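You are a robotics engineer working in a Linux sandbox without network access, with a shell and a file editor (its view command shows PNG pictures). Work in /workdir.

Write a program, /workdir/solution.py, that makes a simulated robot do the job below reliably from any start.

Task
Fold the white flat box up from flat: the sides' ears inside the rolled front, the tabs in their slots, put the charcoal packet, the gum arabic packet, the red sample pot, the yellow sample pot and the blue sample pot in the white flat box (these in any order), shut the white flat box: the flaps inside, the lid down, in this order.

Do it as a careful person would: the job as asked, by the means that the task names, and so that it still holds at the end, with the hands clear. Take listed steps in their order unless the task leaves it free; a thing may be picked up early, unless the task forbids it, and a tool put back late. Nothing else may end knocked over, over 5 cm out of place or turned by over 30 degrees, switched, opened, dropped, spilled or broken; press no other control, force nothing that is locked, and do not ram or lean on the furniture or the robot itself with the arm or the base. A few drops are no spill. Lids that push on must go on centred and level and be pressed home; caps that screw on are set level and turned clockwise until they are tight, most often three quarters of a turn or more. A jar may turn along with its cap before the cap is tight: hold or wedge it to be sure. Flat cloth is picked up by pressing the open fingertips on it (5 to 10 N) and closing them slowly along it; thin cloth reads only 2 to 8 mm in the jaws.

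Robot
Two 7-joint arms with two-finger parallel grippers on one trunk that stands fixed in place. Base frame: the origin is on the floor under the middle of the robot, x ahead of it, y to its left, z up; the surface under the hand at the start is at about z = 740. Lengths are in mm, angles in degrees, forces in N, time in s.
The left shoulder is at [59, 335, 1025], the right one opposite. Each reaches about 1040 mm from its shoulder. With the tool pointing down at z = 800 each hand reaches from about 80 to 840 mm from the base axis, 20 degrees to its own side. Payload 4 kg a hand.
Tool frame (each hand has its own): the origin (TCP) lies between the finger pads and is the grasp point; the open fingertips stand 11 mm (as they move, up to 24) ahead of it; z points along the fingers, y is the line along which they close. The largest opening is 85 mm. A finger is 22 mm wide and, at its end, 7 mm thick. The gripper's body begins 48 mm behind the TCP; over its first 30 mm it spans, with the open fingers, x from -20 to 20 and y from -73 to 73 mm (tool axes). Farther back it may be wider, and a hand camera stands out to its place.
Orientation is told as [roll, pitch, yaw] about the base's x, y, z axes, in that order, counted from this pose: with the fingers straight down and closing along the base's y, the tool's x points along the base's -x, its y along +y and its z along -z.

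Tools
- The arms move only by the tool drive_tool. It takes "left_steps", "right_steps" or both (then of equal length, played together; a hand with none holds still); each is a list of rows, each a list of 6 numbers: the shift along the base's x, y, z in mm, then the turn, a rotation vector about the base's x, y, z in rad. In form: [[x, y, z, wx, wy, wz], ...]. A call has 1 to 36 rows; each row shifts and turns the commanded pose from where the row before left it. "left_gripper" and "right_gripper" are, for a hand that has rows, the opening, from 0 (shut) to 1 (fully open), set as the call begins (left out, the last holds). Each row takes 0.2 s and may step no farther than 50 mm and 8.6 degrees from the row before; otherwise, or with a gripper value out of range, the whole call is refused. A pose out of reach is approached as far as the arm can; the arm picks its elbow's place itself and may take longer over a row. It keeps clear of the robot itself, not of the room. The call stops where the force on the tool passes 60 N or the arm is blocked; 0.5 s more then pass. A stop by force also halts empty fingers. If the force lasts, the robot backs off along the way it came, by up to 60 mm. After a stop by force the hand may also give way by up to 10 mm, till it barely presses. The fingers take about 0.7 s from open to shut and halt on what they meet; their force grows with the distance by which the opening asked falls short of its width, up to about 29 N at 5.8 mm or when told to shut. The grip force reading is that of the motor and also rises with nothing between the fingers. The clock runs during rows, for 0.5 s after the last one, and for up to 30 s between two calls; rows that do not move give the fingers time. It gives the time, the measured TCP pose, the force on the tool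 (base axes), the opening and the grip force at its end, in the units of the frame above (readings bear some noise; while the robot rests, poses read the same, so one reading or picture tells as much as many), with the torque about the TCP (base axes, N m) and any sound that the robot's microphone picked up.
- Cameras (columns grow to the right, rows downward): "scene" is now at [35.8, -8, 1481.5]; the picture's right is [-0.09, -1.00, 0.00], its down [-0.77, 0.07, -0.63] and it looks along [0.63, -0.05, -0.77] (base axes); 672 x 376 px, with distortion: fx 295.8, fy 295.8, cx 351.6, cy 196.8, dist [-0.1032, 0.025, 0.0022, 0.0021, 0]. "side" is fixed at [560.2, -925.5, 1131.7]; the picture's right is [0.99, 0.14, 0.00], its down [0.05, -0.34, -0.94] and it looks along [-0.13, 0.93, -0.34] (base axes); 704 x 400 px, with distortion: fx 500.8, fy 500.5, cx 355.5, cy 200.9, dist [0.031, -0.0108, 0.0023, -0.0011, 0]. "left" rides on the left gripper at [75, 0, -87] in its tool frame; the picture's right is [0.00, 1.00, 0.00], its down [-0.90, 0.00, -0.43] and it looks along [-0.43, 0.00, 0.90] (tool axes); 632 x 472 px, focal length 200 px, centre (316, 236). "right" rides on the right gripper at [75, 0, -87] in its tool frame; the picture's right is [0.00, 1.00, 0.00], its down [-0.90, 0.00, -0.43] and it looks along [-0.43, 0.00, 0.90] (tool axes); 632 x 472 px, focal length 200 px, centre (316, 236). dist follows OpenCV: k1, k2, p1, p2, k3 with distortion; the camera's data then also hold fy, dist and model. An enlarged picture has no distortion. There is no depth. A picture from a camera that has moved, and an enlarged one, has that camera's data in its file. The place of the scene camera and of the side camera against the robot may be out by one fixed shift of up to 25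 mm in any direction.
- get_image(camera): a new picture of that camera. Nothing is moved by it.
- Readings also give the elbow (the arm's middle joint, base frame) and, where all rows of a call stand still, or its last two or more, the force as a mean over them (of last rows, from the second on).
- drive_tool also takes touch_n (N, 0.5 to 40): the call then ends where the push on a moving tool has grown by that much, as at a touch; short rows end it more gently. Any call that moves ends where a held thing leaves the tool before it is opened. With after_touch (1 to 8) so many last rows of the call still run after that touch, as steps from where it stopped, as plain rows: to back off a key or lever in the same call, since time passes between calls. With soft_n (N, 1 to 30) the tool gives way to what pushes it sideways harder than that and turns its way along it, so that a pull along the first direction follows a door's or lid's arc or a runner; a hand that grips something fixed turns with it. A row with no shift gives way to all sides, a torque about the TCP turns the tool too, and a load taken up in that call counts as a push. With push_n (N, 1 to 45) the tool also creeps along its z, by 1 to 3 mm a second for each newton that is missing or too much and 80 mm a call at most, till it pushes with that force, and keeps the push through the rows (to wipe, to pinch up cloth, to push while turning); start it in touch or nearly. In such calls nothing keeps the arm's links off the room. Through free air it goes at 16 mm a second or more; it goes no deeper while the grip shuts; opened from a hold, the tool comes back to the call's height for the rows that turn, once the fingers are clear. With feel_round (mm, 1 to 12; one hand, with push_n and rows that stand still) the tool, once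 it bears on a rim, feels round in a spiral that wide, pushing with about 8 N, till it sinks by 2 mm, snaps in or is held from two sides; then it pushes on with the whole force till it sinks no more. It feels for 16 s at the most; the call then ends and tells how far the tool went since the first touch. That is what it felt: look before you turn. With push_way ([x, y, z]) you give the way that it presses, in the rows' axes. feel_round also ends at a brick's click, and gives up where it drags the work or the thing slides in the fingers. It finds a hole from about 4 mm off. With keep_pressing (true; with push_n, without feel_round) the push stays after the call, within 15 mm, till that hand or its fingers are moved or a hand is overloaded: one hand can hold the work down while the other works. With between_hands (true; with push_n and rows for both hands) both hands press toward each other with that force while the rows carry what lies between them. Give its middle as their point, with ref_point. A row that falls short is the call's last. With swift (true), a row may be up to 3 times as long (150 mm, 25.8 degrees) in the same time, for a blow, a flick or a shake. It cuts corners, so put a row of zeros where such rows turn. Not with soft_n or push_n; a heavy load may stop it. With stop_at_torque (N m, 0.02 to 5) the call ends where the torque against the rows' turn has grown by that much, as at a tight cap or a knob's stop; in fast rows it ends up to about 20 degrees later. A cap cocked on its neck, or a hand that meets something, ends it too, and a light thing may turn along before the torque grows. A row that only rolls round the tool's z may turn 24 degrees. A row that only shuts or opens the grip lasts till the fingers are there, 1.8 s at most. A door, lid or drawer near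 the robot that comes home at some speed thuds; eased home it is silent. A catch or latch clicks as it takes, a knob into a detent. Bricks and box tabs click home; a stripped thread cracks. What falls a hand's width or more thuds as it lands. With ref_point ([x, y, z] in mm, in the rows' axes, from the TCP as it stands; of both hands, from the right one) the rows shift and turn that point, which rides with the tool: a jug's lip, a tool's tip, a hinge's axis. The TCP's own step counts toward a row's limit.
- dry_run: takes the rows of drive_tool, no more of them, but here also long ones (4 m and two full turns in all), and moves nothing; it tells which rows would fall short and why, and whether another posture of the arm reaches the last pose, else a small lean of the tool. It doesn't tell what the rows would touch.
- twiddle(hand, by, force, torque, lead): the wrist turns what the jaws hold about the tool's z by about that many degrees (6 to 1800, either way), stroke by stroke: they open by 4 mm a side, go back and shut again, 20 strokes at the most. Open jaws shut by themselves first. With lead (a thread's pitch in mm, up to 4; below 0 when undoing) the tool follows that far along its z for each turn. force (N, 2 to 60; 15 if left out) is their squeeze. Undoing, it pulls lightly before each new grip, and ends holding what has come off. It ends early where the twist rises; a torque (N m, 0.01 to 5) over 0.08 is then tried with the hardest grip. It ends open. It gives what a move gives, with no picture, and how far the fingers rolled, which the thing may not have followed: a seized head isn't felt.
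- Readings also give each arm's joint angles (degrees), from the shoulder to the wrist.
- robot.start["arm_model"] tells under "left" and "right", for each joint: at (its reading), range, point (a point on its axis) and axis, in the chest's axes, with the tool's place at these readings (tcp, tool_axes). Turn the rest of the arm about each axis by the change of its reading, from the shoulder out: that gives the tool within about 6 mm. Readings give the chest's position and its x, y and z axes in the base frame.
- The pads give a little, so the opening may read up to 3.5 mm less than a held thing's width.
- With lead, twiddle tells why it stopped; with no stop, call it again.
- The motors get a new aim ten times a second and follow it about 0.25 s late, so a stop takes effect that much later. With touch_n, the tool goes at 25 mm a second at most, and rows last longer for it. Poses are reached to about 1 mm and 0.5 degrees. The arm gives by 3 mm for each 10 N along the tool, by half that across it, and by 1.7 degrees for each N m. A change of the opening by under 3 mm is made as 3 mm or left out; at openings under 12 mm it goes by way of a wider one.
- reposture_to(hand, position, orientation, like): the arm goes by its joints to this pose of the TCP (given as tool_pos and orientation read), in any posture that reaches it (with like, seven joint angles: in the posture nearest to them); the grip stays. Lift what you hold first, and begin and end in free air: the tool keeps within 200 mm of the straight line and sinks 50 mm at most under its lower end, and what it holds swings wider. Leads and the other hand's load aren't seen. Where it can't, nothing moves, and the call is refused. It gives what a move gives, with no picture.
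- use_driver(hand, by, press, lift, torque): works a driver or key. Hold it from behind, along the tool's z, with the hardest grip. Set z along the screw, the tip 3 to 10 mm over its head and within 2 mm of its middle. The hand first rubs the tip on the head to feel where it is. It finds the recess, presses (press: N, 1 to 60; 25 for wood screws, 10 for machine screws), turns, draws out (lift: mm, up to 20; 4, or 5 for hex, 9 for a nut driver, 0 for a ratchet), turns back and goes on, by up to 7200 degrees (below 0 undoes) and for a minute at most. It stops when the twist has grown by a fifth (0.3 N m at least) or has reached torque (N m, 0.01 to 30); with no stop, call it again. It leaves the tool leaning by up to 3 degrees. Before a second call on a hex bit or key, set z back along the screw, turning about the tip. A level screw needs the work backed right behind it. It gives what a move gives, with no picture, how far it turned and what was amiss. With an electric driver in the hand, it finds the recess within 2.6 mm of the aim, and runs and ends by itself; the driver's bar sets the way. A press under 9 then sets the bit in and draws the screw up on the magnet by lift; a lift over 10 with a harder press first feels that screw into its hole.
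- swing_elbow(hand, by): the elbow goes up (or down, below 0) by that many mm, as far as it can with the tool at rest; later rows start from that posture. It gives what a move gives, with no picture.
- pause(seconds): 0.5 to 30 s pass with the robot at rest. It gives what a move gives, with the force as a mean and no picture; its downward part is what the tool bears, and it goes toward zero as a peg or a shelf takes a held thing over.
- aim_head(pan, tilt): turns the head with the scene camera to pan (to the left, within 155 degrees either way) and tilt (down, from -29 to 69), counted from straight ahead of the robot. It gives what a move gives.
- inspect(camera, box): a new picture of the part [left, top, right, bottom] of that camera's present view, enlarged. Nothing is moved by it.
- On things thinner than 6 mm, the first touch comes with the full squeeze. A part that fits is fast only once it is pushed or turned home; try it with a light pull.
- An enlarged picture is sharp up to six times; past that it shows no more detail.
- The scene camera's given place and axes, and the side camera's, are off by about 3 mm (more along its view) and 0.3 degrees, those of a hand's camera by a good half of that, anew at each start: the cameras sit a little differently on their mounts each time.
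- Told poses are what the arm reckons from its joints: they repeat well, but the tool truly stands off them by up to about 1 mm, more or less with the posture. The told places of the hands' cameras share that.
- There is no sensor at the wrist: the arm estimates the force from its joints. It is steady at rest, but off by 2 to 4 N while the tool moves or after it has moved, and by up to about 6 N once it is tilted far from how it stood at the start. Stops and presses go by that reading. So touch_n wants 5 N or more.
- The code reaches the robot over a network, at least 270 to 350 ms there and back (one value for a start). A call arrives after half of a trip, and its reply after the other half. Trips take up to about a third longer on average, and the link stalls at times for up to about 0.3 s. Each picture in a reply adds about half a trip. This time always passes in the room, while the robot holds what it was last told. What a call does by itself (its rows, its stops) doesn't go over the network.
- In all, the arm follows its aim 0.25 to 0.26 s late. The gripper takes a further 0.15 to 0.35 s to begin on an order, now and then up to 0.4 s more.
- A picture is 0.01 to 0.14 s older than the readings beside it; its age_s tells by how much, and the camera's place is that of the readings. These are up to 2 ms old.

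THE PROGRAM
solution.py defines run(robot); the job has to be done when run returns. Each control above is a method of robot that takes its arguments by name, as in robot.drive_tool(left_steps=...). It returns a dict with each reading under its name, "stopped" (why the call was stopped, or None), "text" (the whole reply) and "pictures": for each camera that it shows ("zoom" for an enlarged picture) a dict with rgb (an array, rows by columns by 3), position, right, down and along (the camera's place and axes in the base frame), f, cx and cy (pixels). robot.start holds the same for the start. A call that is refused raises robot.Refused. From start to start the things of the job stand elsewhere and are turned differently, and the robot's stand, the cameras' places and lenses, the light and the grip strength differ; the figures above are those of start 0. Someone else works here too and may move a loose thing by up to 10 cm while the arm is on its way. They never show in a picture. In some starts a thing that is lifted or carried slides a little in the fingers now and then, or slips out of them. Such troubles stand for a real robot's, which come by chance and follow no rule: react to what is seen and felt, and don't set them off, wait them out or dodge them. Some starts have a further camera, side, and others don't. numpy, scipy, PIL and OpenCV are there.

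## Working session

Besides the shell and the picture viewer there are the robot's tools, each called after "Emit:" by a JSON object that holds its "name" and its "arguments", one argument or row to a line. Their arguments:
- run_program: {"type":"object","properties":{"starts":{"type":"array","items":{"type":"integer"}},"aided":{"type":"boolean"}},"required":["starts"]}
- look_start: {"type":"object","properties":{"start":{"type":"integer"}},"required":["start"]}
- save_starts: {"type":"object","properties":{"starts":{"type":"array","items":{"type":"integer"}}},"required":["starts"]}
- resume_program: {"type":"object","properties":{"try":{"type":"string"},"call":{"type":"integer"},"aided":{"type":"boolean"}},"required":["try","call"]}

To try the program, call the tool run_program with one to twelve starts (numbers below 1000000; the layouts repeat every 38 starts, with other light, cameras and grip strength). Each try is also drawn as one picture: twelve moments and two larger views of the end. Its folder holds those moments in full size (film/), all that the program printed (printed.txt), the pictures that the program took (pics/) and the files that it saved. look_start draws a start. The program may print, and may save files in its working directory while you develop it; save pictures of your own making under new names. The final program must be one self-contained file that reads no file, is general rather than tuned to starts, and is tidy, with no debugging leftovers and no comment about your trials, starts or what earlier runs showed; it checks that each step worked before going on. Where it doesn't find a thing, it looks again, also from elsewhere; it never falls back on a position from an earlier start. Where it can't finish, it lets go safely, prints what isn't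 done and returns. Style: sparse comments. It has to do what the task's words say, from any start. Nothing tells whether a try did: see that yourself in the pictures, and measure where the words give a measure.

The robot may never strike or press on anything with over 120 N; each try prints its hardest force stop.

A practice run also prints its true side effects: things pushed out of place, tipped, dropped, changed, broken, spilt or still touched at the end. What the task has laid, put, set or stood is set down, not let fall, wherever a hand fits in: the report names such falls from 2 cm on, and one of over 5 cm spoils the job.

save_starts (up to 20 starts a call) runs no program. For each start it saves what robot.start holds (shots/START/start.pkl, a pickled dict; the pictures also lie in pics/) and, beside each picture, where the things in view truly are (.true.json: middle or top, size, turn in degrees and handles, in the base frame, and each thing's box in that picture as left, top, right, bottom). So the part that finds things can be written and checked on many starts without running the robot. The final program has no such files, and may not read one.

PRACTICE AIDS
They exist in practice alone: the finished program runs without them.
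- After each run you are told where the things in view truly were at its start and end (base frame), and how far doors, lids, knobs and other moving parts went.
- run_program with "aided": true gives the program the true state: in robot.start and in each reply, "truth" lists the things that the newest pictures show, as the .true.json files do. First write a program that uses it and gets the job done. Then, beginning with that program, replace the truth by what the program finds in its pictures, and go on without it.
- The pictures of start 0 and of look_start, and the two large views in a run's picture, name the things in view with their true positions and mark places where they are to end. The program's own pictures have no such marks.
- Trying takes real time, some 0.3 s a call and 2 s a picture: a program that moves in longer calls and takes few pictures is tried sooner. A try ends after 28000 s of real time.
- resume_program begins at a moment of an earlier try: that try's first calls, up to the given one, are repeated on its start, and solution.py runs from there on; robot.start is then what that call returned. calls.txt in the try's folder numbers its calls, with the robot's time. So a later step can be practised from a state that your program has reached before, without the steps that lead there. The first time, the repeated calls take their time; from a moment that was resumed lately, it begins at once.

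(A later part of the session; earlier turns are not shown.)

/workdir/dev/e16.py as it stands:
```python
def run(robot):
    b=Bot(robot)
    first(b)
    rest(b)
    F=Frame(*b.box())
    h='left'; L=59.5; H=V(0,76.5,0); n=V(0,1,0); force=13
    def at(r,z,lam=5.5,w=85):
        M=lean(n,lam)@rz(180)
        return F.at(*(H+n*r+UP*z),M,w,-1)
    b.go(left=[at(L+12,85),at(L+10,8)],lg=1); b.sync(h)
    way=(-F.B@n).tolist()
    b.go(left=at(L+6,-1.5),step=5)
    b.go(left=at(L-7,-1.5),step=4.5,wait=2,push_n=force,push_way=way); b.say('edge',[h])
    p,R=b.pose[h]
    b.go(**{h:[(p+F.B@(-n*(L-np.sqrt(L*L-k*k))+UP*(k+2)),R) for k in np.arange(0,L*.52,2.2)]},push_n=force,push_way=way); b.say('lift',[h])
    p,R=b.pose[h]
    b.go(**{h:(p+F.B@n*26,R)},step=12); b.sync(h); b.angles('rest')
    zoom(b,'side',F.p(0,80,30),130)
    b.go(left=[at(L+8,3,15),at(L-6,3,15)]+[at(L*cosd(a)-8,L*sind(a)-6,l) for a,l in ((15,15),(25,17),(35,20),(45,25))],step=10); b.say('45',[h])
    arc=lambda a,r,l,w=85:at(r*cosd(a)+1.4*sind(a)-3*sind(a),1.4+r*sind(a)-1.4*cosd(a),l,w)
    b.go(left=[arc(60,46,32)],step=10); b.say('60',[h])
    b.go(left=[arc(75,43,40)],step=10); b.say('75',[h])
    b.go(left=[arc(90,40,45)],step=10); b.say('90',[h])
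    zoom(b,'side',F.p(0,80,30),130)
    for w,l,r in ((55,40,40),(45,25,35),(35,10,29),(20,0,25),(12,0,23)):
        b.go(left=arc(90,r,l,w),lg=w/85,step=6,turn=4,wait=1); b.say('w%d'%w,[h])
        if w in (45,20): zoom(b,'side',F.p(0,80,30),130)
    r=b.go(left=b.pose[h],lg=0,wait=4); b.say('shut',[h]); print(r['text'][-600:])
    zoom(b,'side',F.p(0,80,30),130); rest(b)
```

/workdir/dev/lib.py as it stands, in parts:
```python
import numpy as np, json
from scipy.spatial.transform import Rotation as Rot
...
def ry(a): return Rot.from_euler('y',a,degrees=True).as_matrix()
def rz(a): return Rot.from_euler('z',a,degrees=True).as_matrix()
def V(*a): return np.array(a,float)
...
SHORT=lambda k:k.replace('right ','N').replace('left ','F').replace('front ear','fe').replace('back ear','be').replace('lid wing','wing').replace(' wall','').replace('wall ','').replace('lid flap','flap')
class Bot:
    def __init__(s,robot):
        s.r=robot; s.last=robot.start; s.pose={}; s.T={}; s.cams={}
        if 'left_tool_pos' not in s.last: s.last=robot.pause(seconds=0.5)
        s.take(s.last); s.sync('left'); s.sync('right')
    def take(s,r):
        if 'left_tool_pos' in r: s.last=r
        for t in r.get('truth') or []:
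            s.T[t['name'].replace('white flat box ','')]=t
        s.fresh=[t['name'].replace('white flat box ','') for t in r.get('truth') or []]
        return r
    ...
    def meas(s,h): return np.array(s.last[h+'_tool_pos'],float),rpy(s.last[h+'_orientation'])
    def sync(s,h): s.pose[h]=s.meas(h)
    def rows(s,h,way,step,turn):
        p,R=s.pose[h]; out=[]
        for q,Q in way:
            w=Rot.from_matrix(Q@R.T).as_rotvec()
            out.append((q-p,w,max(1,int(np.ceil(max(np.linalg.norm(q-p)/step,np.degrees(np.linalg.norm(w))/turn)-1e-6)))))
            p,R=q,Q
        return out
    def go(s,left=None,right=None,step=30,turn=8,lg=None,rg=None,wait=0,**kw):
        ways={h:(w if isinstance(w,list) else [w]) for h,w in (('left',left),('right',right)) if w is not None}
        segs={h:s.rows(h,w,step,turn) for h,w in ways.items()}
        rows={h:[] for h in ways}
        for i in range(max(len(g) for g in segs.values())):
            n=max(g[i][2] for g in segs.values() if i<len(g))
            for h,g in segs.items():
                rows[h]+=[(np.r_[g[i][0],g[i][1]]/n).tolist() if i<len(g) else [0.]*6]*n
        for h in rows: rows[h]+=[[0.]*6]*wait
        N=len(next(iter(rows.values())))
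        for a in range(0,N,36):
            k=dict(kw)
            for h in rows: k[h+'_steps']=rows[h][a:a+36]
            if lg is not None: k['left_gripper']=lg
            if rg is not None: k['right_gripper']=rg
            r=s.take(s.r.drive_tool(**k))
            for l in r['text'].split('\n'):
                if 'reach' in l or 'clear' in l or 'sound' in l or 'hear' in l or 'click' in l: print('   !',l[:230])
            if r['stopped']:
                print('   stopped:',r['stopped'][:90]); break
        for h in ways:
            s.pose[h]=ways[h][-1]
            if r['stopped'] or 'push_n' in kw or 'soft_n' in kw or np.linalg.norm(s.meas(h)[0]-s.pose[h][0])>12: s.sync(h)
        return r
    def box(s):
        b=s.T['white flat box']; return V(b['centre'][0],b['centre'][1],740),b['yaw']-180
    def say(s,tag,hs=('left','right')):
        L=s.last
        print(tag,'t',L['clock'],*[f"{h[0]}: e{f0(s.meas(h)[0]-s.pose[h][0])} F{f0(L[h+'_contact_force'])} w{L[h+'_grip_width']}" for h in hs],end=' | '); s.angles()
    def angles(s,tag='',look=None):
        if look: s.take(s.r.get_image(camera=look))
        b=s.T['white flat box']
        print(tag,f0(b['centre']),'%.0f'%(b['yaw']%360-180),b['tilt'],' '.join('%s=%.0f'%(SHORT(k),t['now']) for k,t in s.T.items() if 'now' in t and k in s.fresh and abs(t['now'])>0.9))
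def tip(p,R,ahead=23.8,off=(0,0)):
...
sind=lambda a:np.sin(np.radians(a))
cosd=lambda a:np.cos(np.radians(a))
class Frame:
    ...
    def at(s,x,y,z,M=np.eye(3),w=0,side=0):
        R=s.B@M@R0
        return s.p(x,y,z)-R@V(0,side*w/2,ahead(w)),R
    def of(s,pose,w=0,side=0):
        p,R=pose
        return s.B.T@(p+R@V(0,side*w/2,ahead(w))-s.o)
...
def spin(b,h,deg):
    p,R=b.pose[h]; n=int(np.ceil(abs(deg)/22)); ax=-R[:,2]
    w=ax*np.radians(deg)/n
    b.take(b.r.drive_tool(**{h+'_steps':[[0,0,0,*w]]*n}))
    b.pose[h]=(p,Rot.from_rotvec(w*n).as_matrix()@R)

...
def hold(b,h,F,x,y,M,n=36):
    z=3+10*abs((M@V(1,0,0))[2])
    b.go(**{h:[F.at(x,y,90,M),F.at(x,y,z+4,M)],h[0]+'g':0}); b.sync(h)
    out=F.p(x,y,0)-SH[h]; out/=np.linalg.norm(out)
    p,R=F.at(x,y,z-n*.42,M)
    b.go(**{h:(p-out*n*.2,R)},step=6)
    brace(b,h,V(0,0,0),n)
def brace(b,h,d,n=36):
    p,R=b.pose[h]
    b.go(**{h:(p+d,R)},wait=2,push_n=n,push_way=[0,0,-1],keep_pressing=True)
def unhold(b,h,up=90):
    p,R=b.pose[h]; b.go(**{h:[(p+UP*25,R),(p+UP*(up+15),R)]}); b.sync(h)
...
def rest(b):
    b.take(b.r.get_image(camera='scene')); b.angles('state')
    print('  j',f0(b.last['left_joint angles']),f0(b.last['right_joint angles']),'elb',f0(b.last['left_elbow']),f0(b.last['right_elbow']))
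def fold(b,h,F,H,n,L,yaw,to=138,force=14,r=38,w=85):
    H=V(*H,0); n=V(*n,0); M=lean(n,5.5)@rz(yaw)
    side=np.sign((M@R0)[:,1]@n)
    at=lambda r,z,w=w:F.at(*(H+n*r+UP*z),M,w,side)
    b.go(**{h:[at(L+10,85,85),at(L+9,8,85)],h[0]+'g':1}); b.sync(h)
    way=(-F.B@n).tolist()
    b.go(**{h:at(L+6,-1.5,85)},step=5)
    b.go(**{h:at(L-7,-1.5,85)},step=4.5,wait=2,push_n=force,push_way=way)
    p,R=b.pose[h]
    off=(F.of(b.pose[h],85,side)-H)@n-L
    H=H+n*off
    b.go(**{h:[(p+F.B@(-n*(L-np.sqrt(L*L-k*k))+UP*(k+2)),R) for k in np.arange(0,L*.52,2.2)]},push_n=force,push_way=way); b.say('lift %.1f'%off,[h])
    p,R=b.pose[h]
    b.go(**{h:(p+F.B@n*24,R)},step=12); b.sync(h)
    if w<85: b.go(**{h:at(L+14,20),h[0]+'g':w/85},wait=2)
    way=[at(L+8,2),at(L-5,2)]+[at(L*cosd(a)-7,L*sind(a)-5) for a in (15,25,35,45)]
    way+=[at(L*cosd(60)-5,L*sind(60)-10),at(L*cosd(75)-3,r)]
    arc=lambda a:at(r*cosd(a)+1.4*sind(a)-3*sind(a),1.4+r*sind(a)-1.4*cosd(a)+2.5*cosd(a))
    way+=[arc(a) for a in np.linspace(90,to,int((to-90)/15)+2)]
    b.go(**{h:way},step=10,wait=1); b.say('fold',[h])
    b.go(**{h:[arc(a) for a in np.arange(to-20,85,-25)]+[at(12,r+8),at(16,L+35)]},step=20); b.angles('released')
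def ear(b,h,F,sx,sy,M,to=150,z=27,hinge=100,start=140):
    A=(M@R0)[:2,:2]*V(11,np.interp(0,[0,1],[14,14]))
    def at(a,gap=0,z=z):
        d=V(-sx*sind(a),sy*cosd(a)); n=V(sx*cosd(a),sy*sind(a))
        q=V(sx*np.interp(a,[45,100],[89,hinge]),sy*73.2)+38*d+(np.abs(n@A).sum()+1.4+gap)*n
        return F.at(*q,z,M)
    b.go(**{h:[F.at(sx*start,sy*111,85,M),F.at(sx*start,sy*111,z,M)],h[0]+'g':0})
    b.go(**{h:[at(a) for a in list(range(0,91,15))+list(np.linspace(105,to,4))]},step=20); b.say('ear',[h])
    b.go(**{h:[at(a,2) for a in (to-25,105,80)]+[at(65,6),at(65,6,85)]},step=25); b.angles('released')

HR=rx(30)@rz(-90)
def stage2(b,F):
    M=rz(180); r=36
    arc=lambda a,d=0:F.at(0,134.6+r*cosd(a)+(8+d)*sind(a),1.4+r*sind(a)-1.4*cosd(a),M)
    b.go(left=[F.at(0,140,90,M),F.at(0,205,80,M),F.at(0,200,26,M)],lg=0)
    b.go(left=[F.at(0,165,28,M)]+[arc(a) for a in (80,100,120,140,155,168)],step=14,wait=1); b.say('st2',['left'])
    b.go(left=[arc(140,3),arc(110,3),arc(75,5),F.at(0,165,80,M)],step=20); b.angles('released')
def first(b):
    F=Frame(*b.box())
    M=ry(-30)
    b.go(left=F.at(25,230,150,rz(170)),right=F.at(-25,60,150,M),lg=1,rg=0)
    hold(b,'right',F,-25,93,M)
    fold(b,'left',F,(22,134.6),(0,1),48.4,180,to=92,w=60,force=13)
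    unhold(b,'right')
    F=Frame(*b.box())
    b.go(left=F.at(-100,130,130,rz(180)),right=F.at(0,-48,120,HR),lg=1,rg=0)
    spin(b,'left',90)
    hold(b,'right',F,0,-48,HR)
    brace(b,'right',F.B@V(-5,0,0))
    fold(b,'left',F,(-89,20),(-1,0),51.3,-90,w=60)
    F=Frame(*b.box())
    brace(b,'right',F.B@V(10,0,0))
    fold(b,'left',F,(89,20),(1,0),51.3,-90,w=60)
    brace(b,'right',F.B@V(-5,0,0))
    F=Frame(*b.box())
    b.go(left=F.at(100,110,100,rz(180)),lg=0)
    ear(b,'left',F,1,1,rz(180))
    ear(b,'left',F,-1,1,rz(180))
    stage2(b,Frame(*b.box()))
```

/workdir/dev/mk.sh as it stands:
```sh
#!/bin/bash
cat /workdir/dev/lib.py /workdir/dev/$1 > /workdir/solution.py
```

Emit:
{"name": "run_program", "arguments": {
  "starts": [36],
  "aided": true
}}

```text
start 36: the program ran to its end; ended at 144 s after 69 calls; force stops 0; side effects: set box is still touched; picture: runs/019_start36/film.png
truly, at the start (base frame, mm): white flat box middle [551.0, 45.0, 741.0], turned 176.0 degrees; charcoal packet middle [614.0, -364.0, 757.0], turned -25.0 degrees; white flat box inside top [551.0, 43.0, 743.0], turned 176.0 degrees; gum arabic packet middle [569.0, -459.0, 758.0], turned -25.0 degrees; sample pot middle [644.0, 337.0, 763.0], turned -93.0 degrees; sample pot middle [565.0, 340.0, 763.0], turned -93.0 degrees; sample pot middle [485.0, 344.0, 763.0], turned -93.0 degrees; white flat box inner wall middle [563.0, 204.0, 741.0], turned to -0.0 degrees (shut 90.0, open 0.0); white flat box right front ear middle [445.0, 156.0, 741.0], turned to -0.0 degrees (shut 90.0, open 0.0); white flat box wall top middle [561.0, 176.0, 741.0], turned to -0.0 degrees (shut 90.0, open 0.0); white flat box front wall middle [559.0, 147.0, 741.0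], turned to -0.0 degrees (shut 90.0, open 0.0); jar board middle [565.0, 340.0, 744.0], turned -93.0 degrees; white flat box right lid wing middle [433.0, -149.0, 741.0], turned to 0.0 degrees (shut 90.0, open 0.0); white flat box right back ear middle [430.0, -48.0, 741.0], turned to 0.0 degrees (shut 90.0, open 0.0); white flat box lid middle [537.0, -154.0, 741.0], turned to 0.0 degrees (shut 90.0, open 0.0); white flat box back wall middle [544.0, -57.0, 741.0], turned to -0.0 degrees (shut 90.0, open 0.0)
truly, at the end (base frame, mm): white flat box middle [551.0, 43.0, 741.0], turned 175.0 degrees; charcoal packet middle [614.0, -364.0, 757.0], turned -25.0 degrees; white flat box inside top [550.0, 41.0, 743.0], turned 175.0 degrees; gum arabic packet middle [569.0, -459.0, 758.0], turned -25.0 degrees; sample pot middle [644.0, 337.0, 763.0], turned -93.0 degrees; sample pot middle [565.0, 340.0, 763.0], turned -93.0 degrees; sample pot middle [485.0, 344.0, 763.0], turned -93.0 degrees; white flat box back wall middle [541.0, -59.0, 742.0], turned to 0.5 degrees (shut 90.0, open 0.0); white flat box front wall middle [560.0, 145.0, 742.0], turned to -0.0 degrees (shut 90.0, open 0.0); white flat box left front ear middle [632.0, 117.0, 776.0], turned to 73.5 degrees (shut 90.0, open 0.0); white flat box right front ear middle [484.0, 130.0, 777.0], turned to 75.7 degrees (shut 90.0, open 0.0); white flat box wall top middle [562.0, 173.0, 742.0], turned to -0.0 degrees (shut 90.0, open 0.0); white flat box inner wall middle [565.0, 202.0, 742.0], turned to 0.1 degrees (shut 90.0, open 0.0); white flat box right back ear middle [442.0, -50.0, 764.0], turned to -0.8 degrees (shut 90.0, open 0.0); white flat box left back ear middle [641.0, -68.0, 764.0], turned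 to -1.1 degrees (shut 90.0, open 0.0); white flat box right side middle [451.0, 52.0, 765.0], turned to 64.4 degrees (shut 90.0, open 0.0)
truly, parts that move: white flat box inner wall turns from 90 (shut) to 0 (open) degrees: -0 at the start, -0.4 to 14.3 on the way, 0.1 at the end; white flat box right front ear turns from 90 (shut) to 0 (open) degrees: -0 at the start, -3.3 to 147.2 on the way, 75.7 at the end; white flat box wall top turns from 90 (shut) to 0 (open) degrees: -0 at the start, -0 to 14.5 on the way, -0 at the end; white flat box front wall turns from 90 (shut) to 0 (open) degrees: -0 at the start, -0.1 to 0.3 on the way, -0 at the end; white flat box right lid wing turns from 90 (shut) to 0 (open) degrees: 0 at the start, 0 to 0 on the way, 0 at the end; white flat box right back ear turns from 90 (shut) to 0 (open) degrees: 0 at the start, -3.3 to 0.3 on the way, -0.8 at the end; white flat box lid turns from 90 (shut) to 0 (open) degrees: 0 at the start, -0.5 to 0.1 on the way, -0.5 at the end; white flat box back wall turns from 90 (shut) to 0 (open) degrees: -0 at the start, -0.5 to 0.5 on the way, 0.5 at the end
|  (550 43 741) -5 0 Nside=70 Ffe=144 Fside=66 Fbe=-1
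released (551 43 741) -5 0 Nside=70 Ffe=74 Fside=65 Fbe=-1
ear t 101.0 l: e(-1 -0 -1) F(1 1 1) w0.0 |  (551 43 741) -5 0 Nfe=147 Nside=66 Fside=65 Fbe=-1
released (551 43 741) -5 0 Nfe=76 Nside=64 Fside=65 Fbe=-1
st2 t 109.5 l: e(-1 0 -1) F(0 1 0) w0.0 |  (551 43 741) -5 0 Nfe=76 Nside=64 Ffe=74 Fbe=-1
released (551 43 741) -5 0 Nfe=76 Nside=64 Fside=65 Fbe=-1
state (551 43 741) -5 0 Nfe=76 Nside=64 Fside=65 Fbe=-1
  j (44 50 56 89 -44 65 27) (-3 56 -36 97 2 20 68) elb (300 109 1291) (407 -357 1261)
edge t 117.6 l: e(0 0 0) F(1 5 8) w85.5 |  (551 43 741) -5 0 Nfe=76 Nside=64 Ffe=74 Fbe=-1
lift t 121.5 l: e(0 0 0) F(2 4 -3) w84.8 |  (551 43 741) -5 0 Nfe=76 Nside=64 Ffe=74 Fside=65 Fbe=-1
rest (551 43 741) -5 0 Nfe=76 Nside=64 Ffe=74 Fside=65 Fbe=-1
45 t 128.0 l: e(1 -1 -0) F(0 1 2) w85.3 |  (551 43 741) -5 0 Nfe=76 Nside=64 Ffe=74 Fbe=-1
60 t 129.2 l: e(0 -1 -1) F(3 0 2) w85.3 |  (551 43 741) -5 0 Nfe=76 Nside=64 Ffe=74 Fbe=-1
75 t 130.2 l: e(0 -1 -1) F(2 1 2) w85.3 |  (551 43 741) -5 0 Nfe=76 Nside=64 Ffe=74 Fside=65 Fbe=-1
90 t 131.3 l: e(1 -1 -1) F(3 2 3) w85.3 |  (551 43 741) -5 0 Nfe=76 Nside=64 Ffe=74 Fside=65 Fbe=-1
w55 t 133.4 l: e(1 -1 -1) F(2 1 2) w55.2 |  (551 43 741) -5 0 Nfe=76 Nside=64 Ffe=74 Fside=65 Fbe=-1
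w45 t 135.3 l: e(0 -1 -1) F(1 -0 1) w45.2 |  (551 43 741) -5 0 Nfe=76 Nside=64 Ffe=74 Fbe=-1
w35 t 137.6 l: e(0 -1 -1) F(1 2 1) w35.1 |  (551 43 741) -5 0 Nfe=76 Nside=64 Ffe=74 Fbe=-1
w20 t 139.2 l: e(0 -0 -1) F(0 -1 1) w20.0 |  (551 43 741) -5 0 Nfe=76 Nside=64 Ffe=74 Fbe=-1
w12 t 140.9 l: e(0 -1 -1) F(1 -1 1) w12.0 |  (551 43 741) -5 0 Nfe=76 Nside=64 Ffe=74 Fbe=-1
shut t 142.9 l: e(0 -1 -1) F(0 -0 0) w0.0 |  (551 43 741) -5 0 Nfe=76 Nside=64 Ffe=74 Fbe=-1
92.2, 68.0, 1257.9]
right_tool_pos: [544.1, -17.2, 767.9]
right_orientation: [1.5, 30.8, -94.3]
right_contact_force: [2.0, -1.6, 34.6]
right_mean force: [2.0, -1.63, 34.65]
right_still pressing with: 36
right_moment: [-0.35, 0.35, 0.23]
right_grip_width: 0.0
right_finger_force: 29.3
right_joint angles: [-3.2, 56.3, -35.7, 96.8, 2.0, 19.8, 68.3]
right_elbow: [407.0, -356.1, 1261.0]
left joints allow a turn about the tool's z of: [240.0, -200.0]
chest position: [-0.4, -0.0, 1024.8]
chest axes: [[1.0, 0.0, 0.0006], [0.0, 1.0, 0.0], [-0.0006, 0.0, 1.0]]
head pan, tilt: [-7.3, 53.4]
stops so far: 1
state (551 43 741) -5 0 Nfe=76 Nside=64 Ffe=74 Fbe=-1
  j (50 56 49 86 -46 60 16) (-3 56 -36 97 2 20 68) elb (292 68 1258) (407 -356 1261)
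```

```bash
cd /workdir && head -12 runs/019_start36/printed.txt | cut -c1-250; sed -n 1,14p runs/019_start36/calls.txt; python3 - <<'E'
from PIL import Image
import glob
fs=sorted(glob.glob('/workdir/runs/019_start36/film/*'))
print(fs[:3]); Image.open(fs[1]).save('/workdir/t.png')
E
```

```text
lift -2.3 t 19.0 l: e(0 0 0) F(1 12 3) w85.5 |  (550 43 742) -5 0 inner=14 top=14
fold t 26.4 l: e(0 0 0) F(0 1 1) w60.3 |  (550 43 742) -5 0 
released (550 43 742) -5 0 
   stopped: stopped in row 11 (left hand): the arm was blocked (hand on the other arm); the commanded 
lift -3.9 t 52.0 l: e(0 0 0) F(-12 4 3) w85.5 |  (552 42 741) -6 0 Nside=30
fold t 59.2 l: e(-2 -1 2) F(-4 -0 6) w61.2 |  (552 42 741) -6 0 Nfe=-3 Nbe=-3 Nside=136
released (552 42 741) -6 0 Nside=70
lift -2.9 t 72.1 l: e(0 0 0) F(10 1 2) w85.5 |  (550 43 741) -5 0 Nside=70 Fside=35
fold t 79.2 l: e(2 -1 4) F(3 0 5) w60.8 |  (550 43 741) -5 0 Nside=70 Fside=135
released (550 43 741) -5 0 Nside=70 Ffe=-1 Fside=69 Fbe=-1
ear t 91.3 l: e(-0 0 -1) F(-1 0 0) w0.0 |  (550 43 741) -5 0 Nside=70 Ffe=144 Fside=66 Fbe=-1
released (551 43 741) -5 0 Nside=70 Ffe=74 Fside=65 Fbe=-1
1 4.9 s drive_tool
2 7.1 s drive_tool
3 8.7 s drive_tool
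4 10.2 s drive_tool
5 12.6 s drive_tool
6 14.0 s drive_tool
7 15.8 s drive_tool
8 19.0 s drive_tool
9 21.0 s drive_tool
10 22.5 s drive_tool
11 26.4 s drive_tool
12 27.9 s drive_tool
13 29.5 s drive_tool
14 32.4 s drive_tool
['/workdir/runs/019_start36/film/00_0s.png', '/workdir/runs/019_start36/film/01_13s.png', '/workdir/runs/019_start36/film/02_26s.png']
```

```bash
cd /workdir && python3 - <<'E'
s=open('dev/lib.py').read()
s=s.replace("to=138,force=14,r=38,w=85):","to=138,force=14,r=38,w=85,top=.64):").replace("np.arange(0,L*.52,2.2)","np.arange(0,L*top,2.2)")
s=s.replace("fold(b,'left',F,(22,134.6),(0,1),48.4,180,to=92,w=60,force=13)","fold(b,'left',F,(22,131),(0,1),52,180,to=90,w=60,force=13,top=.8)")
s=s.replace("""    b.go(left=F.at(-100,130,130,rz(180)),right=F.at(0,-48,120,HR),lg=1,rg=0)
    spin(b,'left',90)
    hold(b,'right',F,0,-48,HR)
""","""    b.go(left=F.at(20,200,110,rz(200)),right=F.at(0,-48,110,HR),lg=1,rg=0)
    spin(b,'left',70)
    hold(b,'right',F,0,-48,HR)
""")
s=s.replace("""        N=len(next(iter(rows.values())))
""","""        N=len(next(iter(rows.values())))
        P=dict(s.pose); worst=1e9
        for i in range(N):
            for h in rows: P[h]=(P[h][0]+rows[h][i][:3],Rot.from_rotvec(rows[h][i][3:]).as_matrix()@P[h][1])
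            worst=min(worst,gap(P['left'],P['right']))
        if worst<15: print('   !! hands within %.0f'%worst)
""")
s=s.replace("class Bot:","""BALLS=np.array([(0,0,8,16),(0,0,-20,22)]+[(0,y,z,20) for y in (-48,-24,0,24,48) for z in (-50,-75)]+[(0,0,z,46) for z in range(-120,-330,-35)]+[(80,0,-98,27),(45,0,-110,20)],float)
def gap(a,b):
    A=a[0]+BALLS[:,:3]@a[1].T; B=b[0]+BALLS[:,:3]@b[1].T
    return (np.linalg.norm(A[:,None]-B,axis=2)-BALLS[:,3]-BALLS[:,3:]).min()
class Bot:""")
open('dev/lib.py','w').write(s)
s=open('dev/e16.py').read()
s=s.replace("np.arange(0,L*.52,2.2)","np.arange(0,L*.6,2.2)").replace("; print(r['text'][-600:])","")
open('dev/e16.py','w').write(s)
E
dev/mk.sh e16.py
```

```text
(no output)
```

Emit:
{"name": "run_program", "arguments": {
  "starts": [36],
  "aided": true
}}

```text
start 36: the program ran to its end; ended at 145 s after 69 calls; force stops 0; side effects: set box is still touched; picture: runs/020_start36/film.png
truly, at the start (base frame, mm): white flat box middle [551.0, 45.0, 741.0], turned 176.0 degrees; charcoal packet middle [614.0, -364.0, 757.0], turned -25.0 degrees; white flat box inside top [551.0, 43.0, 743.0], turned 176.0 degrees; gum arabic packet middle [569.0, -459.0, 758.0], turned -25.0 degrees; sample pot middle [644.0, 337.0, 763.0], turned -93.0 degrees; sample pot middle [565.0, 340.0, 763.0], turned -93.0 degrees; sample pot middle [485.0, 344.0, 763.0], turned -93.0 degrees; white flat box inner wall middle [563.0, 204.0, 741.0], turned to -0.0 degrees (shut 90.0, open 0.0); white flat box right front ear middle [445.0, 156.0, 741.0], turned to -0.0 degrees (shut 90.0, open 0.0); white flat box wall top middle [561.0, 176.0, 741.0], turned to -0.0 degrees (shut 90.0, open 0.0); white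 flat box front wall middle [559.0, 147.0, 741.0], turned to -0.0 degrees (shut 90.0, open 0.0); jar board middle [565.0, 340.0, 744.0], turned -93.0 degrees; white flat box right lid wing middle [433.0, -149.0, 741.0], turned to 0.0 degrees (shut 90.0, open 0.0); white flat box right back ear middle [430.0, -48.0, 741.0], turned to 0.0 degrees (shut 90.0, open 0.0); white flat box lid middle [537.0, -154.0, 741.0], turned to 0.0 degrees (shut 90.0, open 0.0); white flat box back wall middle [544.0, -57.0, 741.0], turned to -0.0 degrees (shut 90.0, open 0.0)
truly, at the end (base frame, mm): white flat box middle [558.0, 37.0, 741.0], turned 170.0 degrees; charcoal packet middle [614.0, -364.0, 757.0], turned -25.0 degrees; white flat box inside top [557.0, 35.0, 743.0], turned 170.0 degrees; gum arabic packet middle [569.0, -459.0, 758.0], turned -25.0 degrees; sample pot middle [644.0, 337.0, 763.0], turned -93.0 degrees; sample pot middle [565.0, 340.0, 763.0], turned -93.0 degrees; sample pot middle [485.0, 344.0, 763.0], turned -93.0 degrees; white flat box back wall middle [541.0, -64.0, 742.0], turned to 0.6 degrees (shut 90.0, open 0.0); white flat box front wall middle [575.0, 138.0, 741.0], turned to -0.1 degrees (shut 90.0, open 0.0); white flat box inner wall middle [579.0, 166.0, 773.0], turned to 11.0 degrees (shut 90.0, open 0.0); white flat box wall top middle [579.0, 164.0, 745.0], turned to 75.7 degrees (shut 90.0, open 0.0); white flat box left front ear middle [668.0, 122.0, 766.0], turned to -1.1 degrees (shut 90.0, open 0.0); white flat box right back ear middle [444.0, -47.0, 765.0], turned to -0.0 degrees (shut 90.0, open 0.0); white flat box left back ear middle [635.0, -79.0, 766.0], turned to -2.6 degrees (shut 90.0, open 0.0); white flat box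 right front ear middle [479.0, 154.0, 766.0], turned to 0.9 degrees (shut 90.0, open 0.0); white flat box right side middle [461.0, 53.0, 765.0], turned to 69.5 degrees (shut 90.0, open 0.0)
truly, parts that move: white flat box inner wall turns from 90 (shut) to 0 (open) degrees: -0 at the start, -0.3 to 22.7 on the way, 11 at the end; white flat box right front ear turns from 90 (shut) to 0 (open) degrees: -0 at the start, -3.1 to 0.9 on the way, 0.9 at the end; white flat box wall top turns from 90 (shut) to 0 (open) degrees: -0 at the start, -0 to 146.7 on the way, 75.7 at the end; white flat box front wall turns from 90 (shut) to 0 (open) degrees: -0 at the start, -0.1 to 2.2 on the way, -0.1 at the end; white flat box right lid wing turns from 90 (shut) to 0 (open) degrees: 0 at the start, 0 to 0 on the way, 0 at the end; white flat box right back ear turns from 90 (shut) to 0 (open) degrees: 0 at the start, -2.4 to 0.3 on the way, -0 at the end; white flat box lid turns from 90 (shut) to 0 (open) degrees: 0 at the start, -0.4 to 0.1 on the way, -0.4 at the end; white flat box back wall turns from 90 (shut) to 0 (open) degrees: -0 at the start, -0.6 to 4.6 on the way, 0.6 at the end
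e=40
   !! hands within 4
fold t 82.0 l: e(1 -1 4) F(3 -2 4) w60.8 |  (549 44 741) -5 0 top=34 Nbe=-1 Nside=70 Ffe=-3 Fside=135 Fbe=-2
   !! hands within 12
released (550 44 741) -5 0 top=34 Nbe=-1 Nside=70 Ffe=-1 Fside=70 Fbe=-1
ear t 93.8 l: e(1 2 4) F(3 3 6) w0.0 |  (549 43 741) -5 0 inner=2 top=31 Nbe=-1 Nside=70 Ffe=-10 Fside=139 Fbe=-10
released (549 43 741) -5 0 inner=2 top=31 Nbe=-1 Nside=70 Fside=78 Fbe=-2
ear t 101.8 l: e(-1 1 1) F(-1 1 2) w0.0 |  (560 35 741) -10 0 inner=2 Nfe=-2 top=26 Nbe=-1 Nside=127 Fside=78 Fbe=-2
released (560 35 741) -10 0 inner=2 top=26 Nbe=-1 Nside=72 Fside=78 Fbe=-2
st2 t 109.8 l: e(-0 0 1) F(1 3 3) w0.0 |  (560 36 741) -10 0 inner=23 top=147 Nbe=-1 Nside=72 Fbe=-2
released (560 36 741) -10 0 inner=12 top=76 Nbe=-1 Nside=72 Fside=78 Fbe=-2
state (560 36 741) -10 0 inner=12 top=76 Nbe=-1 Nside=72 Fside=78 Fbe=-2
  j (41 51 51 83 -41 66 27) (-3 56 -35 97 2 20 68) elb (315 118 1284) (405 -356 1264)
edge t 118.2 l: e(0 0 0) F(2 10 4) w85.5 |  (560 36 741) -10 0 inner=12 top=86 Nbe=-1 Nside=72 Fbe=-2
lift t 122.4 l: e(0 0 0) F(3 15 -9) w85.5 |  (559 35 753) -10 7 inner=12 top=88 front=2 back=5 Ffe=-1 Fside=82 Fbe=-3
rest (558 36 741) -10 0 inner=12 top=76 front=1 Nside=70 Ffe=-1 Fbe=-3
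45 t 127.6 l: e(1 0 0) F(2 3 1) w85.3 |  (558 36 741) -10 0 inner=14 top=104 front=2 Nside=70 Ffe=-1 Fbe=-3
60 t 128.8 l: e(1 -0 -0) F(2 2 2) w85.3 |  (558 36 741) -10 0 inner=15 top=115 front=2 Nside=70 Ffe=-1 Fside=78 Fbe=-3
75 t 129.8 l: e(1 -0 1) F(3 1 2) w85.3 |  (558 36 741) -10 0 inner=16 top=121 front=2 Nside=70 Ffe=-1 Fside=78 Fbe=-3
90 t 131.0 l: e(1 0 1) F(2 2 4) w85.3 |  (558 36 741) -10 0 inner=16 top=124 front=1 Nside=70 Ffe=-1 Fside=78 Fbe=-3
w55 t 133.1 l: e(0 -1 1) F(2 -0 5) w55.2 |  (558 36 741) -10 0 inner=16 top=121 Nside=70 Ffe=-1 Fside=78 Fbe=-3
w45 t 134.9 l: e(1 1 0) F(2 0 2) w45.2 |  (558 36 741) -10 0 inner=11 top=76 Nside=70 Ffe=-1 Fside=78 Fbe=-3
w35 t 137.2 l: e(0 0 -0) F(1 -0 0) w35.1 |  (558 37 741) -10 0 inner=11 top=76 Nside=70 Ffe=-1 Fbe=-3
   !! hands within 15
w20 t 138.8 l: e(1 0 -0) F(0 -0 1) w20.0 |  (558 37 741) -10 0 inner=11 top=76 Nside=70 Ffe=-1 Fbe=-3
w12 t 141.0 l: e(1 0 -1) F(0 -0 1) w12.0 |  (558 37 741) -10 0 inner=11 top=76 Nside=70 Ffe=-1 Fbe=-3
shut t 143.4 l: e(0 0 -0) F(0 -1 1) w0.0 |  (558 37 741) -10 0 inner=11 top=76 Nside=70 Ffe=-1 Fbe=-3
state (558 37 741) -10 0 inner=11 top=76 Nside=70 Ffe=-1 Fbe=-3
  j (48 56 47 82 -44 61 18) (-3 56 -35 97 2 20 68) elb (301 72 1254) (405 -356 1264)
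```

```bash
cd /workdir && python3 - <<'E'
s=open('dev/lib.py').read()
i=s.index('def stage2(')
s=s[:i]+'''def stage2(b,F):
    M=rz(180); r=40
    arc=lambda a,d=0:F.at(0,128.5+r*cosd(a)+(8+d)*sind(a),2.5+r*sind(a)-1.4*cosd(a),M)
    b.go(left=[F.at(0,190,90,M),F.at(0,200,26,M)],lg=0)
    b.go(left=[F.at(0,165,28,M)]+[arc(a) for a in (80,100,120,140,155,168)],step=14,wait=1); b.say('st2',['left'])
    b.go(left=[arc(140,3),arc(110,3),arc(75,5),F.at(0,160,80,M)],step=20); b.angles('released')
def first(b):
    F=Frame(*b.box())
    b.go(left=F.at(-100,150,150,rz(100)),right=F.at(0,-48,120,HR),lg=1,rg=0)
    spin(b,'left',170)
    hold(b,'right',F,0,-48,HR)
    brace(b,'right',F.B@V(-5,0,0))
    fold(b,'left',F,(-89,28),(-1,0),51.3,-90,w=60)
    F=Frame(*b.box())
    brace(b,'right',F.B@V(10,0,0))
    fold(b,'left',F,(89,28),(1,0),51.3,-90,w=60)
    brace(b,'right',F.B@V(-5,0,0))
    F=Frame(*b.box())
    b.go(left=F.at(100,140,100,rz(180)),lg=0)
    ear(b,'left',F,-1,1,rz(180))
    ear(b,'left',F,1,1,rz(180))
    unhold(b,'right',80)
    F=Frame(*b.box())
    M=ry(-30)
    b.go(left=F.at(70,220,100,rz(180)),right=F.at(0,-20,110,M),lg=1)
    hold(b,'right',F,12,100,M)
    fold(b,'left',F,(60,129),(0,1),54,180,to=100,w=60,force=13,top=.72)
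    unhold(b,'right',80)
    F=Frame(*b.box())
    b.go(right=[F.at(0,-20,110,M),F.at(0,-35,100,HR)])
    hold(b,'right',F,0,-35,HR)
    stage2(b,F)
'''
s=s.replace("""b.go(**{h:[at(L+10,85,85),at(L+9,8,85)],h[0]+'g':1})""","""b.go(**{h:[at(L+10,85),at(L+9,8)],h[0]+'g':w/85})""").replace("at(L+6,-1.5,85)","at(L+6,-1.5)").replace("at(L-7,-1.5,85)","at(L-7,-1.5)").replace("F.of(b.pose[h],85,side)","F.of(b.pose[h],w,side)").replace("    if w<85: b.go(**{h:at(L+14,20),h[0]+'g':w/85},wait=2)\n","")
s=s.replace("if worst<15:","if worst<8:").replace("""b.go(**{h:[F.at(sx*start,sy*111,85,M),""","""b.go(**{h:[F.at(sx*start,sy*111,90,M),""")
open('dev/lib.py','w').write(s)
s=open('dev/e16.py').read()
s=s.replace("L=59.5","L=54").replace("arc(60,46,32)","arc(60,43,32)").replace("arc(75,43,40)","arc(75,40,40)").replace("arc(90,40,45)","arc(90,38,45)").replace("(55,40,40),(45,25,35)","(55,40,37),(45,25,33)")
open('dev/e16.py','w').write(s)
E
dev/mk.sh e16.py
```

```text
(no output)
```

Emit:
{"name": "run_program", "arguments": {
  "starts": [36],
  "aided": true
}}

```text
start 36: the program ran to its end; ended at 160 s after 71 calls; force stops 1, the hardest at 66 N; side effects: none; picture: runs/021_start36/film.png
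truly, at the start (base frame, mm): white flat box middle [551.0, 45.0, 741.0], turned 176.0 degrees; charcoal packet middle [614.0, -364.0, 757.0], turned -25.0 degrees; white flat box inside top [551.0, 43.0, 743.0], turned 176.0 degrees; gum arabic packet middle [569.0, -459.0, 758.0], turned -25.0 degrees; sample pot middle [644.0, 337.0, 763.0], turned -93.0 degrees; sample pot middle [565.0, 340.0, 763.0], turned -93.0 degrees; sample pot middle [485.0, 344.0, 763.0], turned -93.0 degrees; white flat box inner wall middle [563.0, 204.0, 741.0], turned to -0.0 degrees (shut 90.0, open 0.0); white flat box right front ear middle [445.0, 156.0, 741.0], turned to -0.0 degrees (shut 90.0, open 0.0); white flat box wall top middle [561.0, 176.0, 741.0], turned to -0.0 degrees (shut 90.0, open 0.0); white flat box front wall middle [559.0, 147.0, 741.0], turned to -0.0 degrees (shut 90.0, open 0.0); jar board middle [565.0, 340.0, 744.0], turned -93.0 degrees; white flat box right lid wing middle [433.0, -149.0, 741.0], turned to 0.0 degrees (shut 90.0, open 0.0); white flat box right back ear middle [430.0, -48.0, 741.0], turned to 0.0 degrees (shut 90.0, open 0.0); white flat box lid middle [537.0, -154.0, 741.0], turned to 0.0 degrees (shut 90.0, open 0.0); white flat box back wall middle [544.0, -57.0, 741.0], turned to -0.0 degrees (shut 90.0, open 0.0)
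truly, at the end (base frame, mm): white flat box middle [544.0, 19.0, 742.0], turned 174.0 degrees; charcoal packet middle [614.0, -364.0, 757.0], turned -25.0 degrees; white flat box inside top [543.0, 17.0, 743.0], turned 174.0 degrees; gum arabic packet middle [569.0, -459.0, 758.0], turned -25.0 degrees; sample pot middle [644.0, 337.0, 763.0], turned -93.0 degrees; sample pot middle [565.0, 340.0, 763.0], turned -93.0 degrees; sample pot middle [485.0, 344.0, 763.0], turned -93.0 degrees; white flat box right front ear middle [478.0, 107.0, 777.0], turned to 74.0 degrees (shut 90.0, open 0.0); white flat box front wall middle [555.0, 120.0, 742.0], turned to -1.1 degrees (shut 90.0, open 0.0); white flat box left front ear middle [628.0, 94.0, 777.0], turned to 69.3 degrees (shut 90.0, open 0.0); white flat box wall top middle [558.0, 149.0, 743.0], turned to 24.0 degrees (shut 90.0, open 0.0); white flat box right side middle [444.0, 29.0, 765.0], turned to 65.0 degrees (shut 90.0, open 0.0); white flat box inner wall middle [560.0, 175.0, 754.0], turned to 0.2 degrees (shut 90.0, open 0.0); white flat box left side middle [643.0, 8.0, 765.0], turned to 64.0 degrees (shut 90.0, open 0.0); white flat box back wall middle [533.0, -83.0, 742.0], turned to 0.1 degrees (shut 90.0, open 0.0); white flat box right back ear middle [433.0, -72.0, 764.0], turned to -1.0 degrees (shut 90.0, open 0.0)
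truly, parts that move: white flat box inner wall turns from 90 (shut) to 0 (open) degrees: -0 at the start, -0.3 to 15.5 on the way, 0.2 at the end; white flat box right front ear turns from 90 (shut) to 0 (open) degrees: -0 at the start, -2.4 to 145.8 on the way, 74 at the end; white flat box wall top turns from 90 (shut) to 0 (open) degrees: -0 at the start, -0 to 65.5 on the way, 24 at the end; white flat box front wall turns from 90 (shut) to 0 (open) degrees: -0 at the start, -1.1 to 0.1 on the way, -1.1 at the end; white flat box right lid wing turns from 90 (shut) to 0 (open) degrees: 0 at the start, 0 to 0 on the way, 0 at the end; white flat box right back ear turns from 90 (shut) to 0 (open) degrees: 0 at the start, -2.4 to 0.3 on the way, -1 at the end; white flat box lid turns from 90 (shut) to 0 (open) degrees: 0 at the start, -0.4 to 0 on the way, -0.4 at the end; white flat box back wall turns from 90 (shut) to 0 (open) degrees: -0 at the start, -0.5 to 0.4 on the way, 0.1 at the end
=31 Nside=65 Fside=64 Ffe=69
  j (47 49 51 90 -38 60 19) (86 93 108 84 -92 80 167) elb (286 102 1297) (100 88 996)
   !! hands within -36
   !! hands within -40
   ! left hand out of reach, approached as far as the arm can: row 3 (row 3: the arm would meet the other arm; short by 5.0 mm and 0.0 degrees)
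   !! hands within -39
   ! left hand out of reach, approached as far as the arm can: row 1 (row 1: the arm would meet the robot's body; short by 4.0 mm and 0.0 degrees)
edge t 128.8 l: e(0 0 0) F(15 22 26) w84.0 |  (543 18 742) -6 0 inner=1 Nfe=74 top=25 Nbe=-1 Nside=65 Fside=64 Ffe=69
   !! hands within -25
lift t 132.6 l: e(0 0 0) F(19 14 4) w84.4 |  (544 19 742) -6 0 inner=1 Nfe=74 top=24 Nbe=-1 Nside=65 Fside=64 Ffe=69
   !! hands within -18
rest (544 19 742) -6 0 inner=1 Nfe=74 top=24 Nside=65 Fside=64 Ffe=69
   !! hands within -40
45 t 138.2 l: e(0 0 0) F(25 25 0) w80.4 |  (544 19 742) -6 0 Nfe=74 top=24 front=-1 Nbe=-1 Nside=65 Fside=64 Ffe=69
   !! hands within -29
60 t 139.8 l: e(6 6 -6) F(34 31 -11) w79.2 |  (544 19 742) -6 0 Nfe=74 top=24 front=-1 Nbe=-1 Nside=65 Fside=64 Ffe=69
   !! hands within -26
75 t 140.8 l: e(6 5 -7) F(33 29 -13) w78.8 |  (544 19 742) -6 0 Nfe=74 top=24 front=-1 Nbe=-1 Nside=65 Fside=64 Ffe=69
   !! hands within -27
90 t 141.8 l: e(5 5 -3) F(32 34 0) w81.6 |  (544 19 742) -6 0 Nfe=74 top=24 front=-1 Nbe=-1 Nside=65 Fside=64 Ffe=69
   !! hands within -28
w55 t 143.9 l: e(1 -3 2) F(26 20 5) w57.3 |  (544 19 742) -6 0 Nfe=74 top=24 front=-1 Nbe=-1 Nside=65 Fside=64 Ffe=69
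   !! hands within -30
w45 t 145.8 l: e(3 1 7) F(28 29 8) w45.2 |  (544 19 742) -6 0 Nfe=74 top=24 front=-1 Nbe=-1 Nside=65 Fside=64 Ffe=69
   !! hands within -30
w35 t 148.4 l: e(6 1 8) F(37 47 5) w35.1 |  (544 19 742) -6 0 Nfe=74 top=24 front=-1 Nbe=-1 Nside=65 Fside=64 Ffe=69
   !! hands within -31
   stopped: stopped in row 2 (right hand): the force on the tool passed its limit at 66 N (the reading
w20 t 149.5 l: e(0 0 0) F(5 0 -1) w29.5 |  (544 19 742) -6 0 Nfe=74 top=24 front=-1 Nbe=-1 Nside=65 Fside=64 Ffe=69
   !! hands within -31
w12 t 152.1 l: e(0 0 0) F(14 7 10) w25.6 |  (544 19 742) -6 0 Nfe=74 top=24 front=-1 Nbe=-1 Nside=65 Fside=64 Ffe=69
   !! hands within -28
shut t 158.7 l: e(0 0 0) F(13 6 11) w25.6 |  (544 19 742) -6 0 Nfe=74 top=24 front=-1 Nbe=-1 Nside=65 Fside=64 Ffe=69
state (544 19 742) -6 0 Nfe=74 top=24 front=-1 Nbe=-1 Nside=65 Fside=64 Ffe=69
  j (12 48 -21 84 12 46 -26) (93 95 104 102 -104 70 178) elb (367 273 1307) (54 89 981)
```

```bash
cd /workdir && sed -n 10,32p runs/021_start36/printed.txt | cut -c1-220; sed -n 26,56p runs/021_start36/calls.txt | tr '\n' ';'
```

```text
ear t 70.7 l: e(-0 -1 -1) F(-0 2 0) w0.0 |  (552 45 741) -4 0 Nbe=-1 Fbe=-1 Nside=65 Fside=66 Ffe=147
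released (552 45 741) -4 0 Nbe=-1 Fbe=-1 Nside=65 Fside=65 Ffe=76
lift 0.1 t 95.9 l: e(0 0 0) F(3 10 6) w62.0 |  (551 43 742) -5 0 inner=16 Nfe=74 top=32 Nside=65 Fside=65 Ffe=76
fold t 101.3 l: e(0 0 0) F(2 15 3) w62.4 |  (549 42 742) -6 0 inner=14 Nfe=74 top=66 Nside=65 Fside=64 Ffe=103
   stopped: stopped in row 4 (left hand): the held thing left the tool; the commanded pose is now the 
released (548 41 742) -6 0 inner=1 Nfe=74 top=32 Nside=65 Fside=64 Ffe=74
   ! right hand out of reach, approached as far as the arm can: row 2 (row 2: the arm would meet the other arm; short by 12.0 mm and 0.0 degrees)
   ! right hand out of reach, approached as far as the arm can: row 1 (row 1: the arm would meet the other arm; short by 8.0 mm and 8.0 degrees)
   ! right hand out of reach, approached as far as the arm can: row 3 (row 3: the arm would meet the other arm; short by 6.0 mm and 4.0 degrees)
   !! hands within -28
st2 t 118.7 l: e(0 0 0) F(14 23 11) w0.0 |  (543 18 742) -6 0 inner=2 Nfe=74 top=31 Nbe=-1 Nside=65 Fside=64 Ffe=69
   !! hands within -27
released (543 18 742) -6 0 inner=2 Nfe=74 top=31 Nside=65 Fside=64 Ffe=69
state (543 18 742) -6 0 inner=2 Nfe=74 top=31 Nside=65 Fside=64 Ffe=69
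  j (47 49 51 90 -38 60 19) (86 93 108 84 -92 80 167) elb (286 102 1297) (100 88 996)
   !! hands within -36
   !! hands within -40
   ! left hand out of reach, approached as far as the arm can: row 3 (row 3: the arm would meet the other arm; short by 5.0 mm and 0.0 degrees)
   !! hands within -39
   ! left hand out of reach, approached as far as the arm can: row 1 (row 1: the arm would meet the robot's body; short by 4.0 mm and 0.0 degrees)
edge t 128.8 l: e(0 0 0) F(15 22 26) w84.0 |  (543 18 742) -6 0 inner=1 Nfe=74 top=25 Nbe=-1 Nside=65 Fside=64 Ffe=69
   !! hands within -25
lift t 132.6 l: e(0 0 0) F(19 14 4) w84.4 |  (544 19 742) -6 0 inner=1 Nfe=74 top=24 Nbe=-1 Nside=65 Fside=64 Ffe=69
26 64.5 s drive_tool;27 67.3 s drive_tool;28 70.7 s drive_tool;29 72.9 s drive_tool;30 74.5 s drive_tool;31 78.2 s drive_tool;32 83.5 s drive_tool;33 85.1 s drive_tool;34 86.6 s drive_tool;35 88.4 s drive_tool;36 89.6 s drive_tool;37 91.4 s drive_tool;38 95.9 s drive_tool;39 97.1 s drive_tool;40 101.3 s drive_tool;41 102.8 s drive_tool;42 104.9 s drive_tool;43 108.3 s drive_tool;44 109.3 s drive_tool;45 111.2 s drive_tool;46 112.6 s drive_tool;47 114.8 s drive_tool;48 118.7 s drive_tool;49 121.1 s drive_tool;50 121.4 s get_image;51 123.6 s drive_tool;52 127.8 s drive_tool;53 128.8 s drive_tool;54 132.6 s drive_tool;55 134.1 s drive_tool;56 134.4 s inspect;
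```

```bash
cd /workdir && python3 - <<'E'
s=open('dev/lib.py').read()
i=s.index('    def rows('); j=s.index('    def box(')
s=s[:i]+'''    def go(s,left=None,right=None,step=30,turn=8,lg=None,rg=None,wait=0,**kw):
        ways={h:[s.pose[h]]+(w if isinstance(w,list) else [w]) for h,w in (('left',left),('right',right)) if w is not None}
        path={h:[] for h in ways}
        for i in range(1,max(map(len,ways.values()))):
            legs={h:(w[min(i-1,len(w)-1)],w[min(i,len(w)-1)]) for h,w in ways.items()}
            d={h:delta(*l) for h,l in legs.items()}
            n=max(int(np.ceil(max(np.linalg.norm(v[:3])/step,np.degrees(np.linalg.norm(v[3:]))/turn,1)-1e-6)) for v in d.values())
            for h,((p,R),_) in legs.items():
                path[h]+=[(p+d[h][:3]*k/n,Rot.from_rotvec(d[h][3:]*k/n).as_matrix()@R) for k in range(1,n+1)]
        for h in path: path[h]+=path[h][-1:]*wait
        N=len(next(iter(path.values())))
        worst=min(gap(*[path[h][i] if h in path else s.pose[h] for h in ('left','right')]) for i in range(N))
        if worst<5: print('   !! hands within %.0f'%worst)
        if worst<-15: raise SystemExit
        if lg is not None: kw['left_gripper']=lg
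        if rg is not None: kw['right_gripper']=rg
        a=0
        while a<N:
            for h in path:
                P=[s.pose[h]]+path[h][a:a+36]
                kw[h+'_steps']=[np.round(delta(u,v),5).tolist() for u,v in zip(P,P[1:])]
                s.pose[h]=P[-1]
            r=s.take(s.r.drive_tool(**kw)); s.calls+=1
            for l in r['text'].split('\\n'):
                if any(k in l for k in ('reach','clear','sound','hear','click')): print('   !',l[:170])
            for h in path:
                if r['stopped'] or 'push_n' in kw or np.linalg.norm(s.meas(h)[0]-s.pose[h][0])>14: s.sync(h)
            if not r['stopped']: a+=36
            elif 'left the tool' in r['stopped']: a+=int(re.search(r'row (\\d+)',r['stopped']).group(1))-1; print('   (left tool)')
            else: print('   stopped:',r['stopped'][:90]); raise SystemExit
        return r
'''+s[j:]
s=s.replace("import numpy as np, json","import numpy as np, json, re").replace("s.cams={}","s.cams={}; s.calls=0")
s=s.replace("class Bot:","def delta(a,b): return np.r_[b[0]-a[0],Rot.from_matrix(b[1]@a[1].T).as_rotvec()]\nclass Bot:")
i=s.index("    F=Frame(*b.box())\n    M=ry(-30)")
s=s[:i]+'''def second(b):
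    F=Frame(*b.box())
    b.go(left=F.at(70,220,100,rz(180)),lg=1)
    hold(b,'right',F,-12,100,HR)
    fold(b,'left',F,(70,129),(0,1),54,180,to=108,w=60,force=11.5,top=.72)
    unhold(b,'right',80)
    F=Frame(*b.box())
    hold(b,'right',F,0,-40,HR)
    stage2(b,F)
'''
s=s.replace("b.go(**{h:[F.at(x,y,90,M),F.at(x,y,z+4,M)],h[0]+'g':0})","b.go(**{h:[F.at(x,y,85,M),F.at(x,y,z+4,M)],h[0]+'g':0})")
open('dev/lib.py','w').write(s)
s=open('dev/e16.py').read()
s=s.replace("    first(b)\n","    rest(b); second(b)\n")
open('dev/e16.py','w').write(s)
E
cat > dev/mk.sh <<'E'
#!/bin/bash
cd /workdir
(cat dev/lib.py dev/$1; echo "
_run=run
def run(robot):
    try: _run(robot)
    except SystemExit: print('ABORTED')") > solution.py
E
dev/mk.sh e16.py
```

```text
(no output)
```

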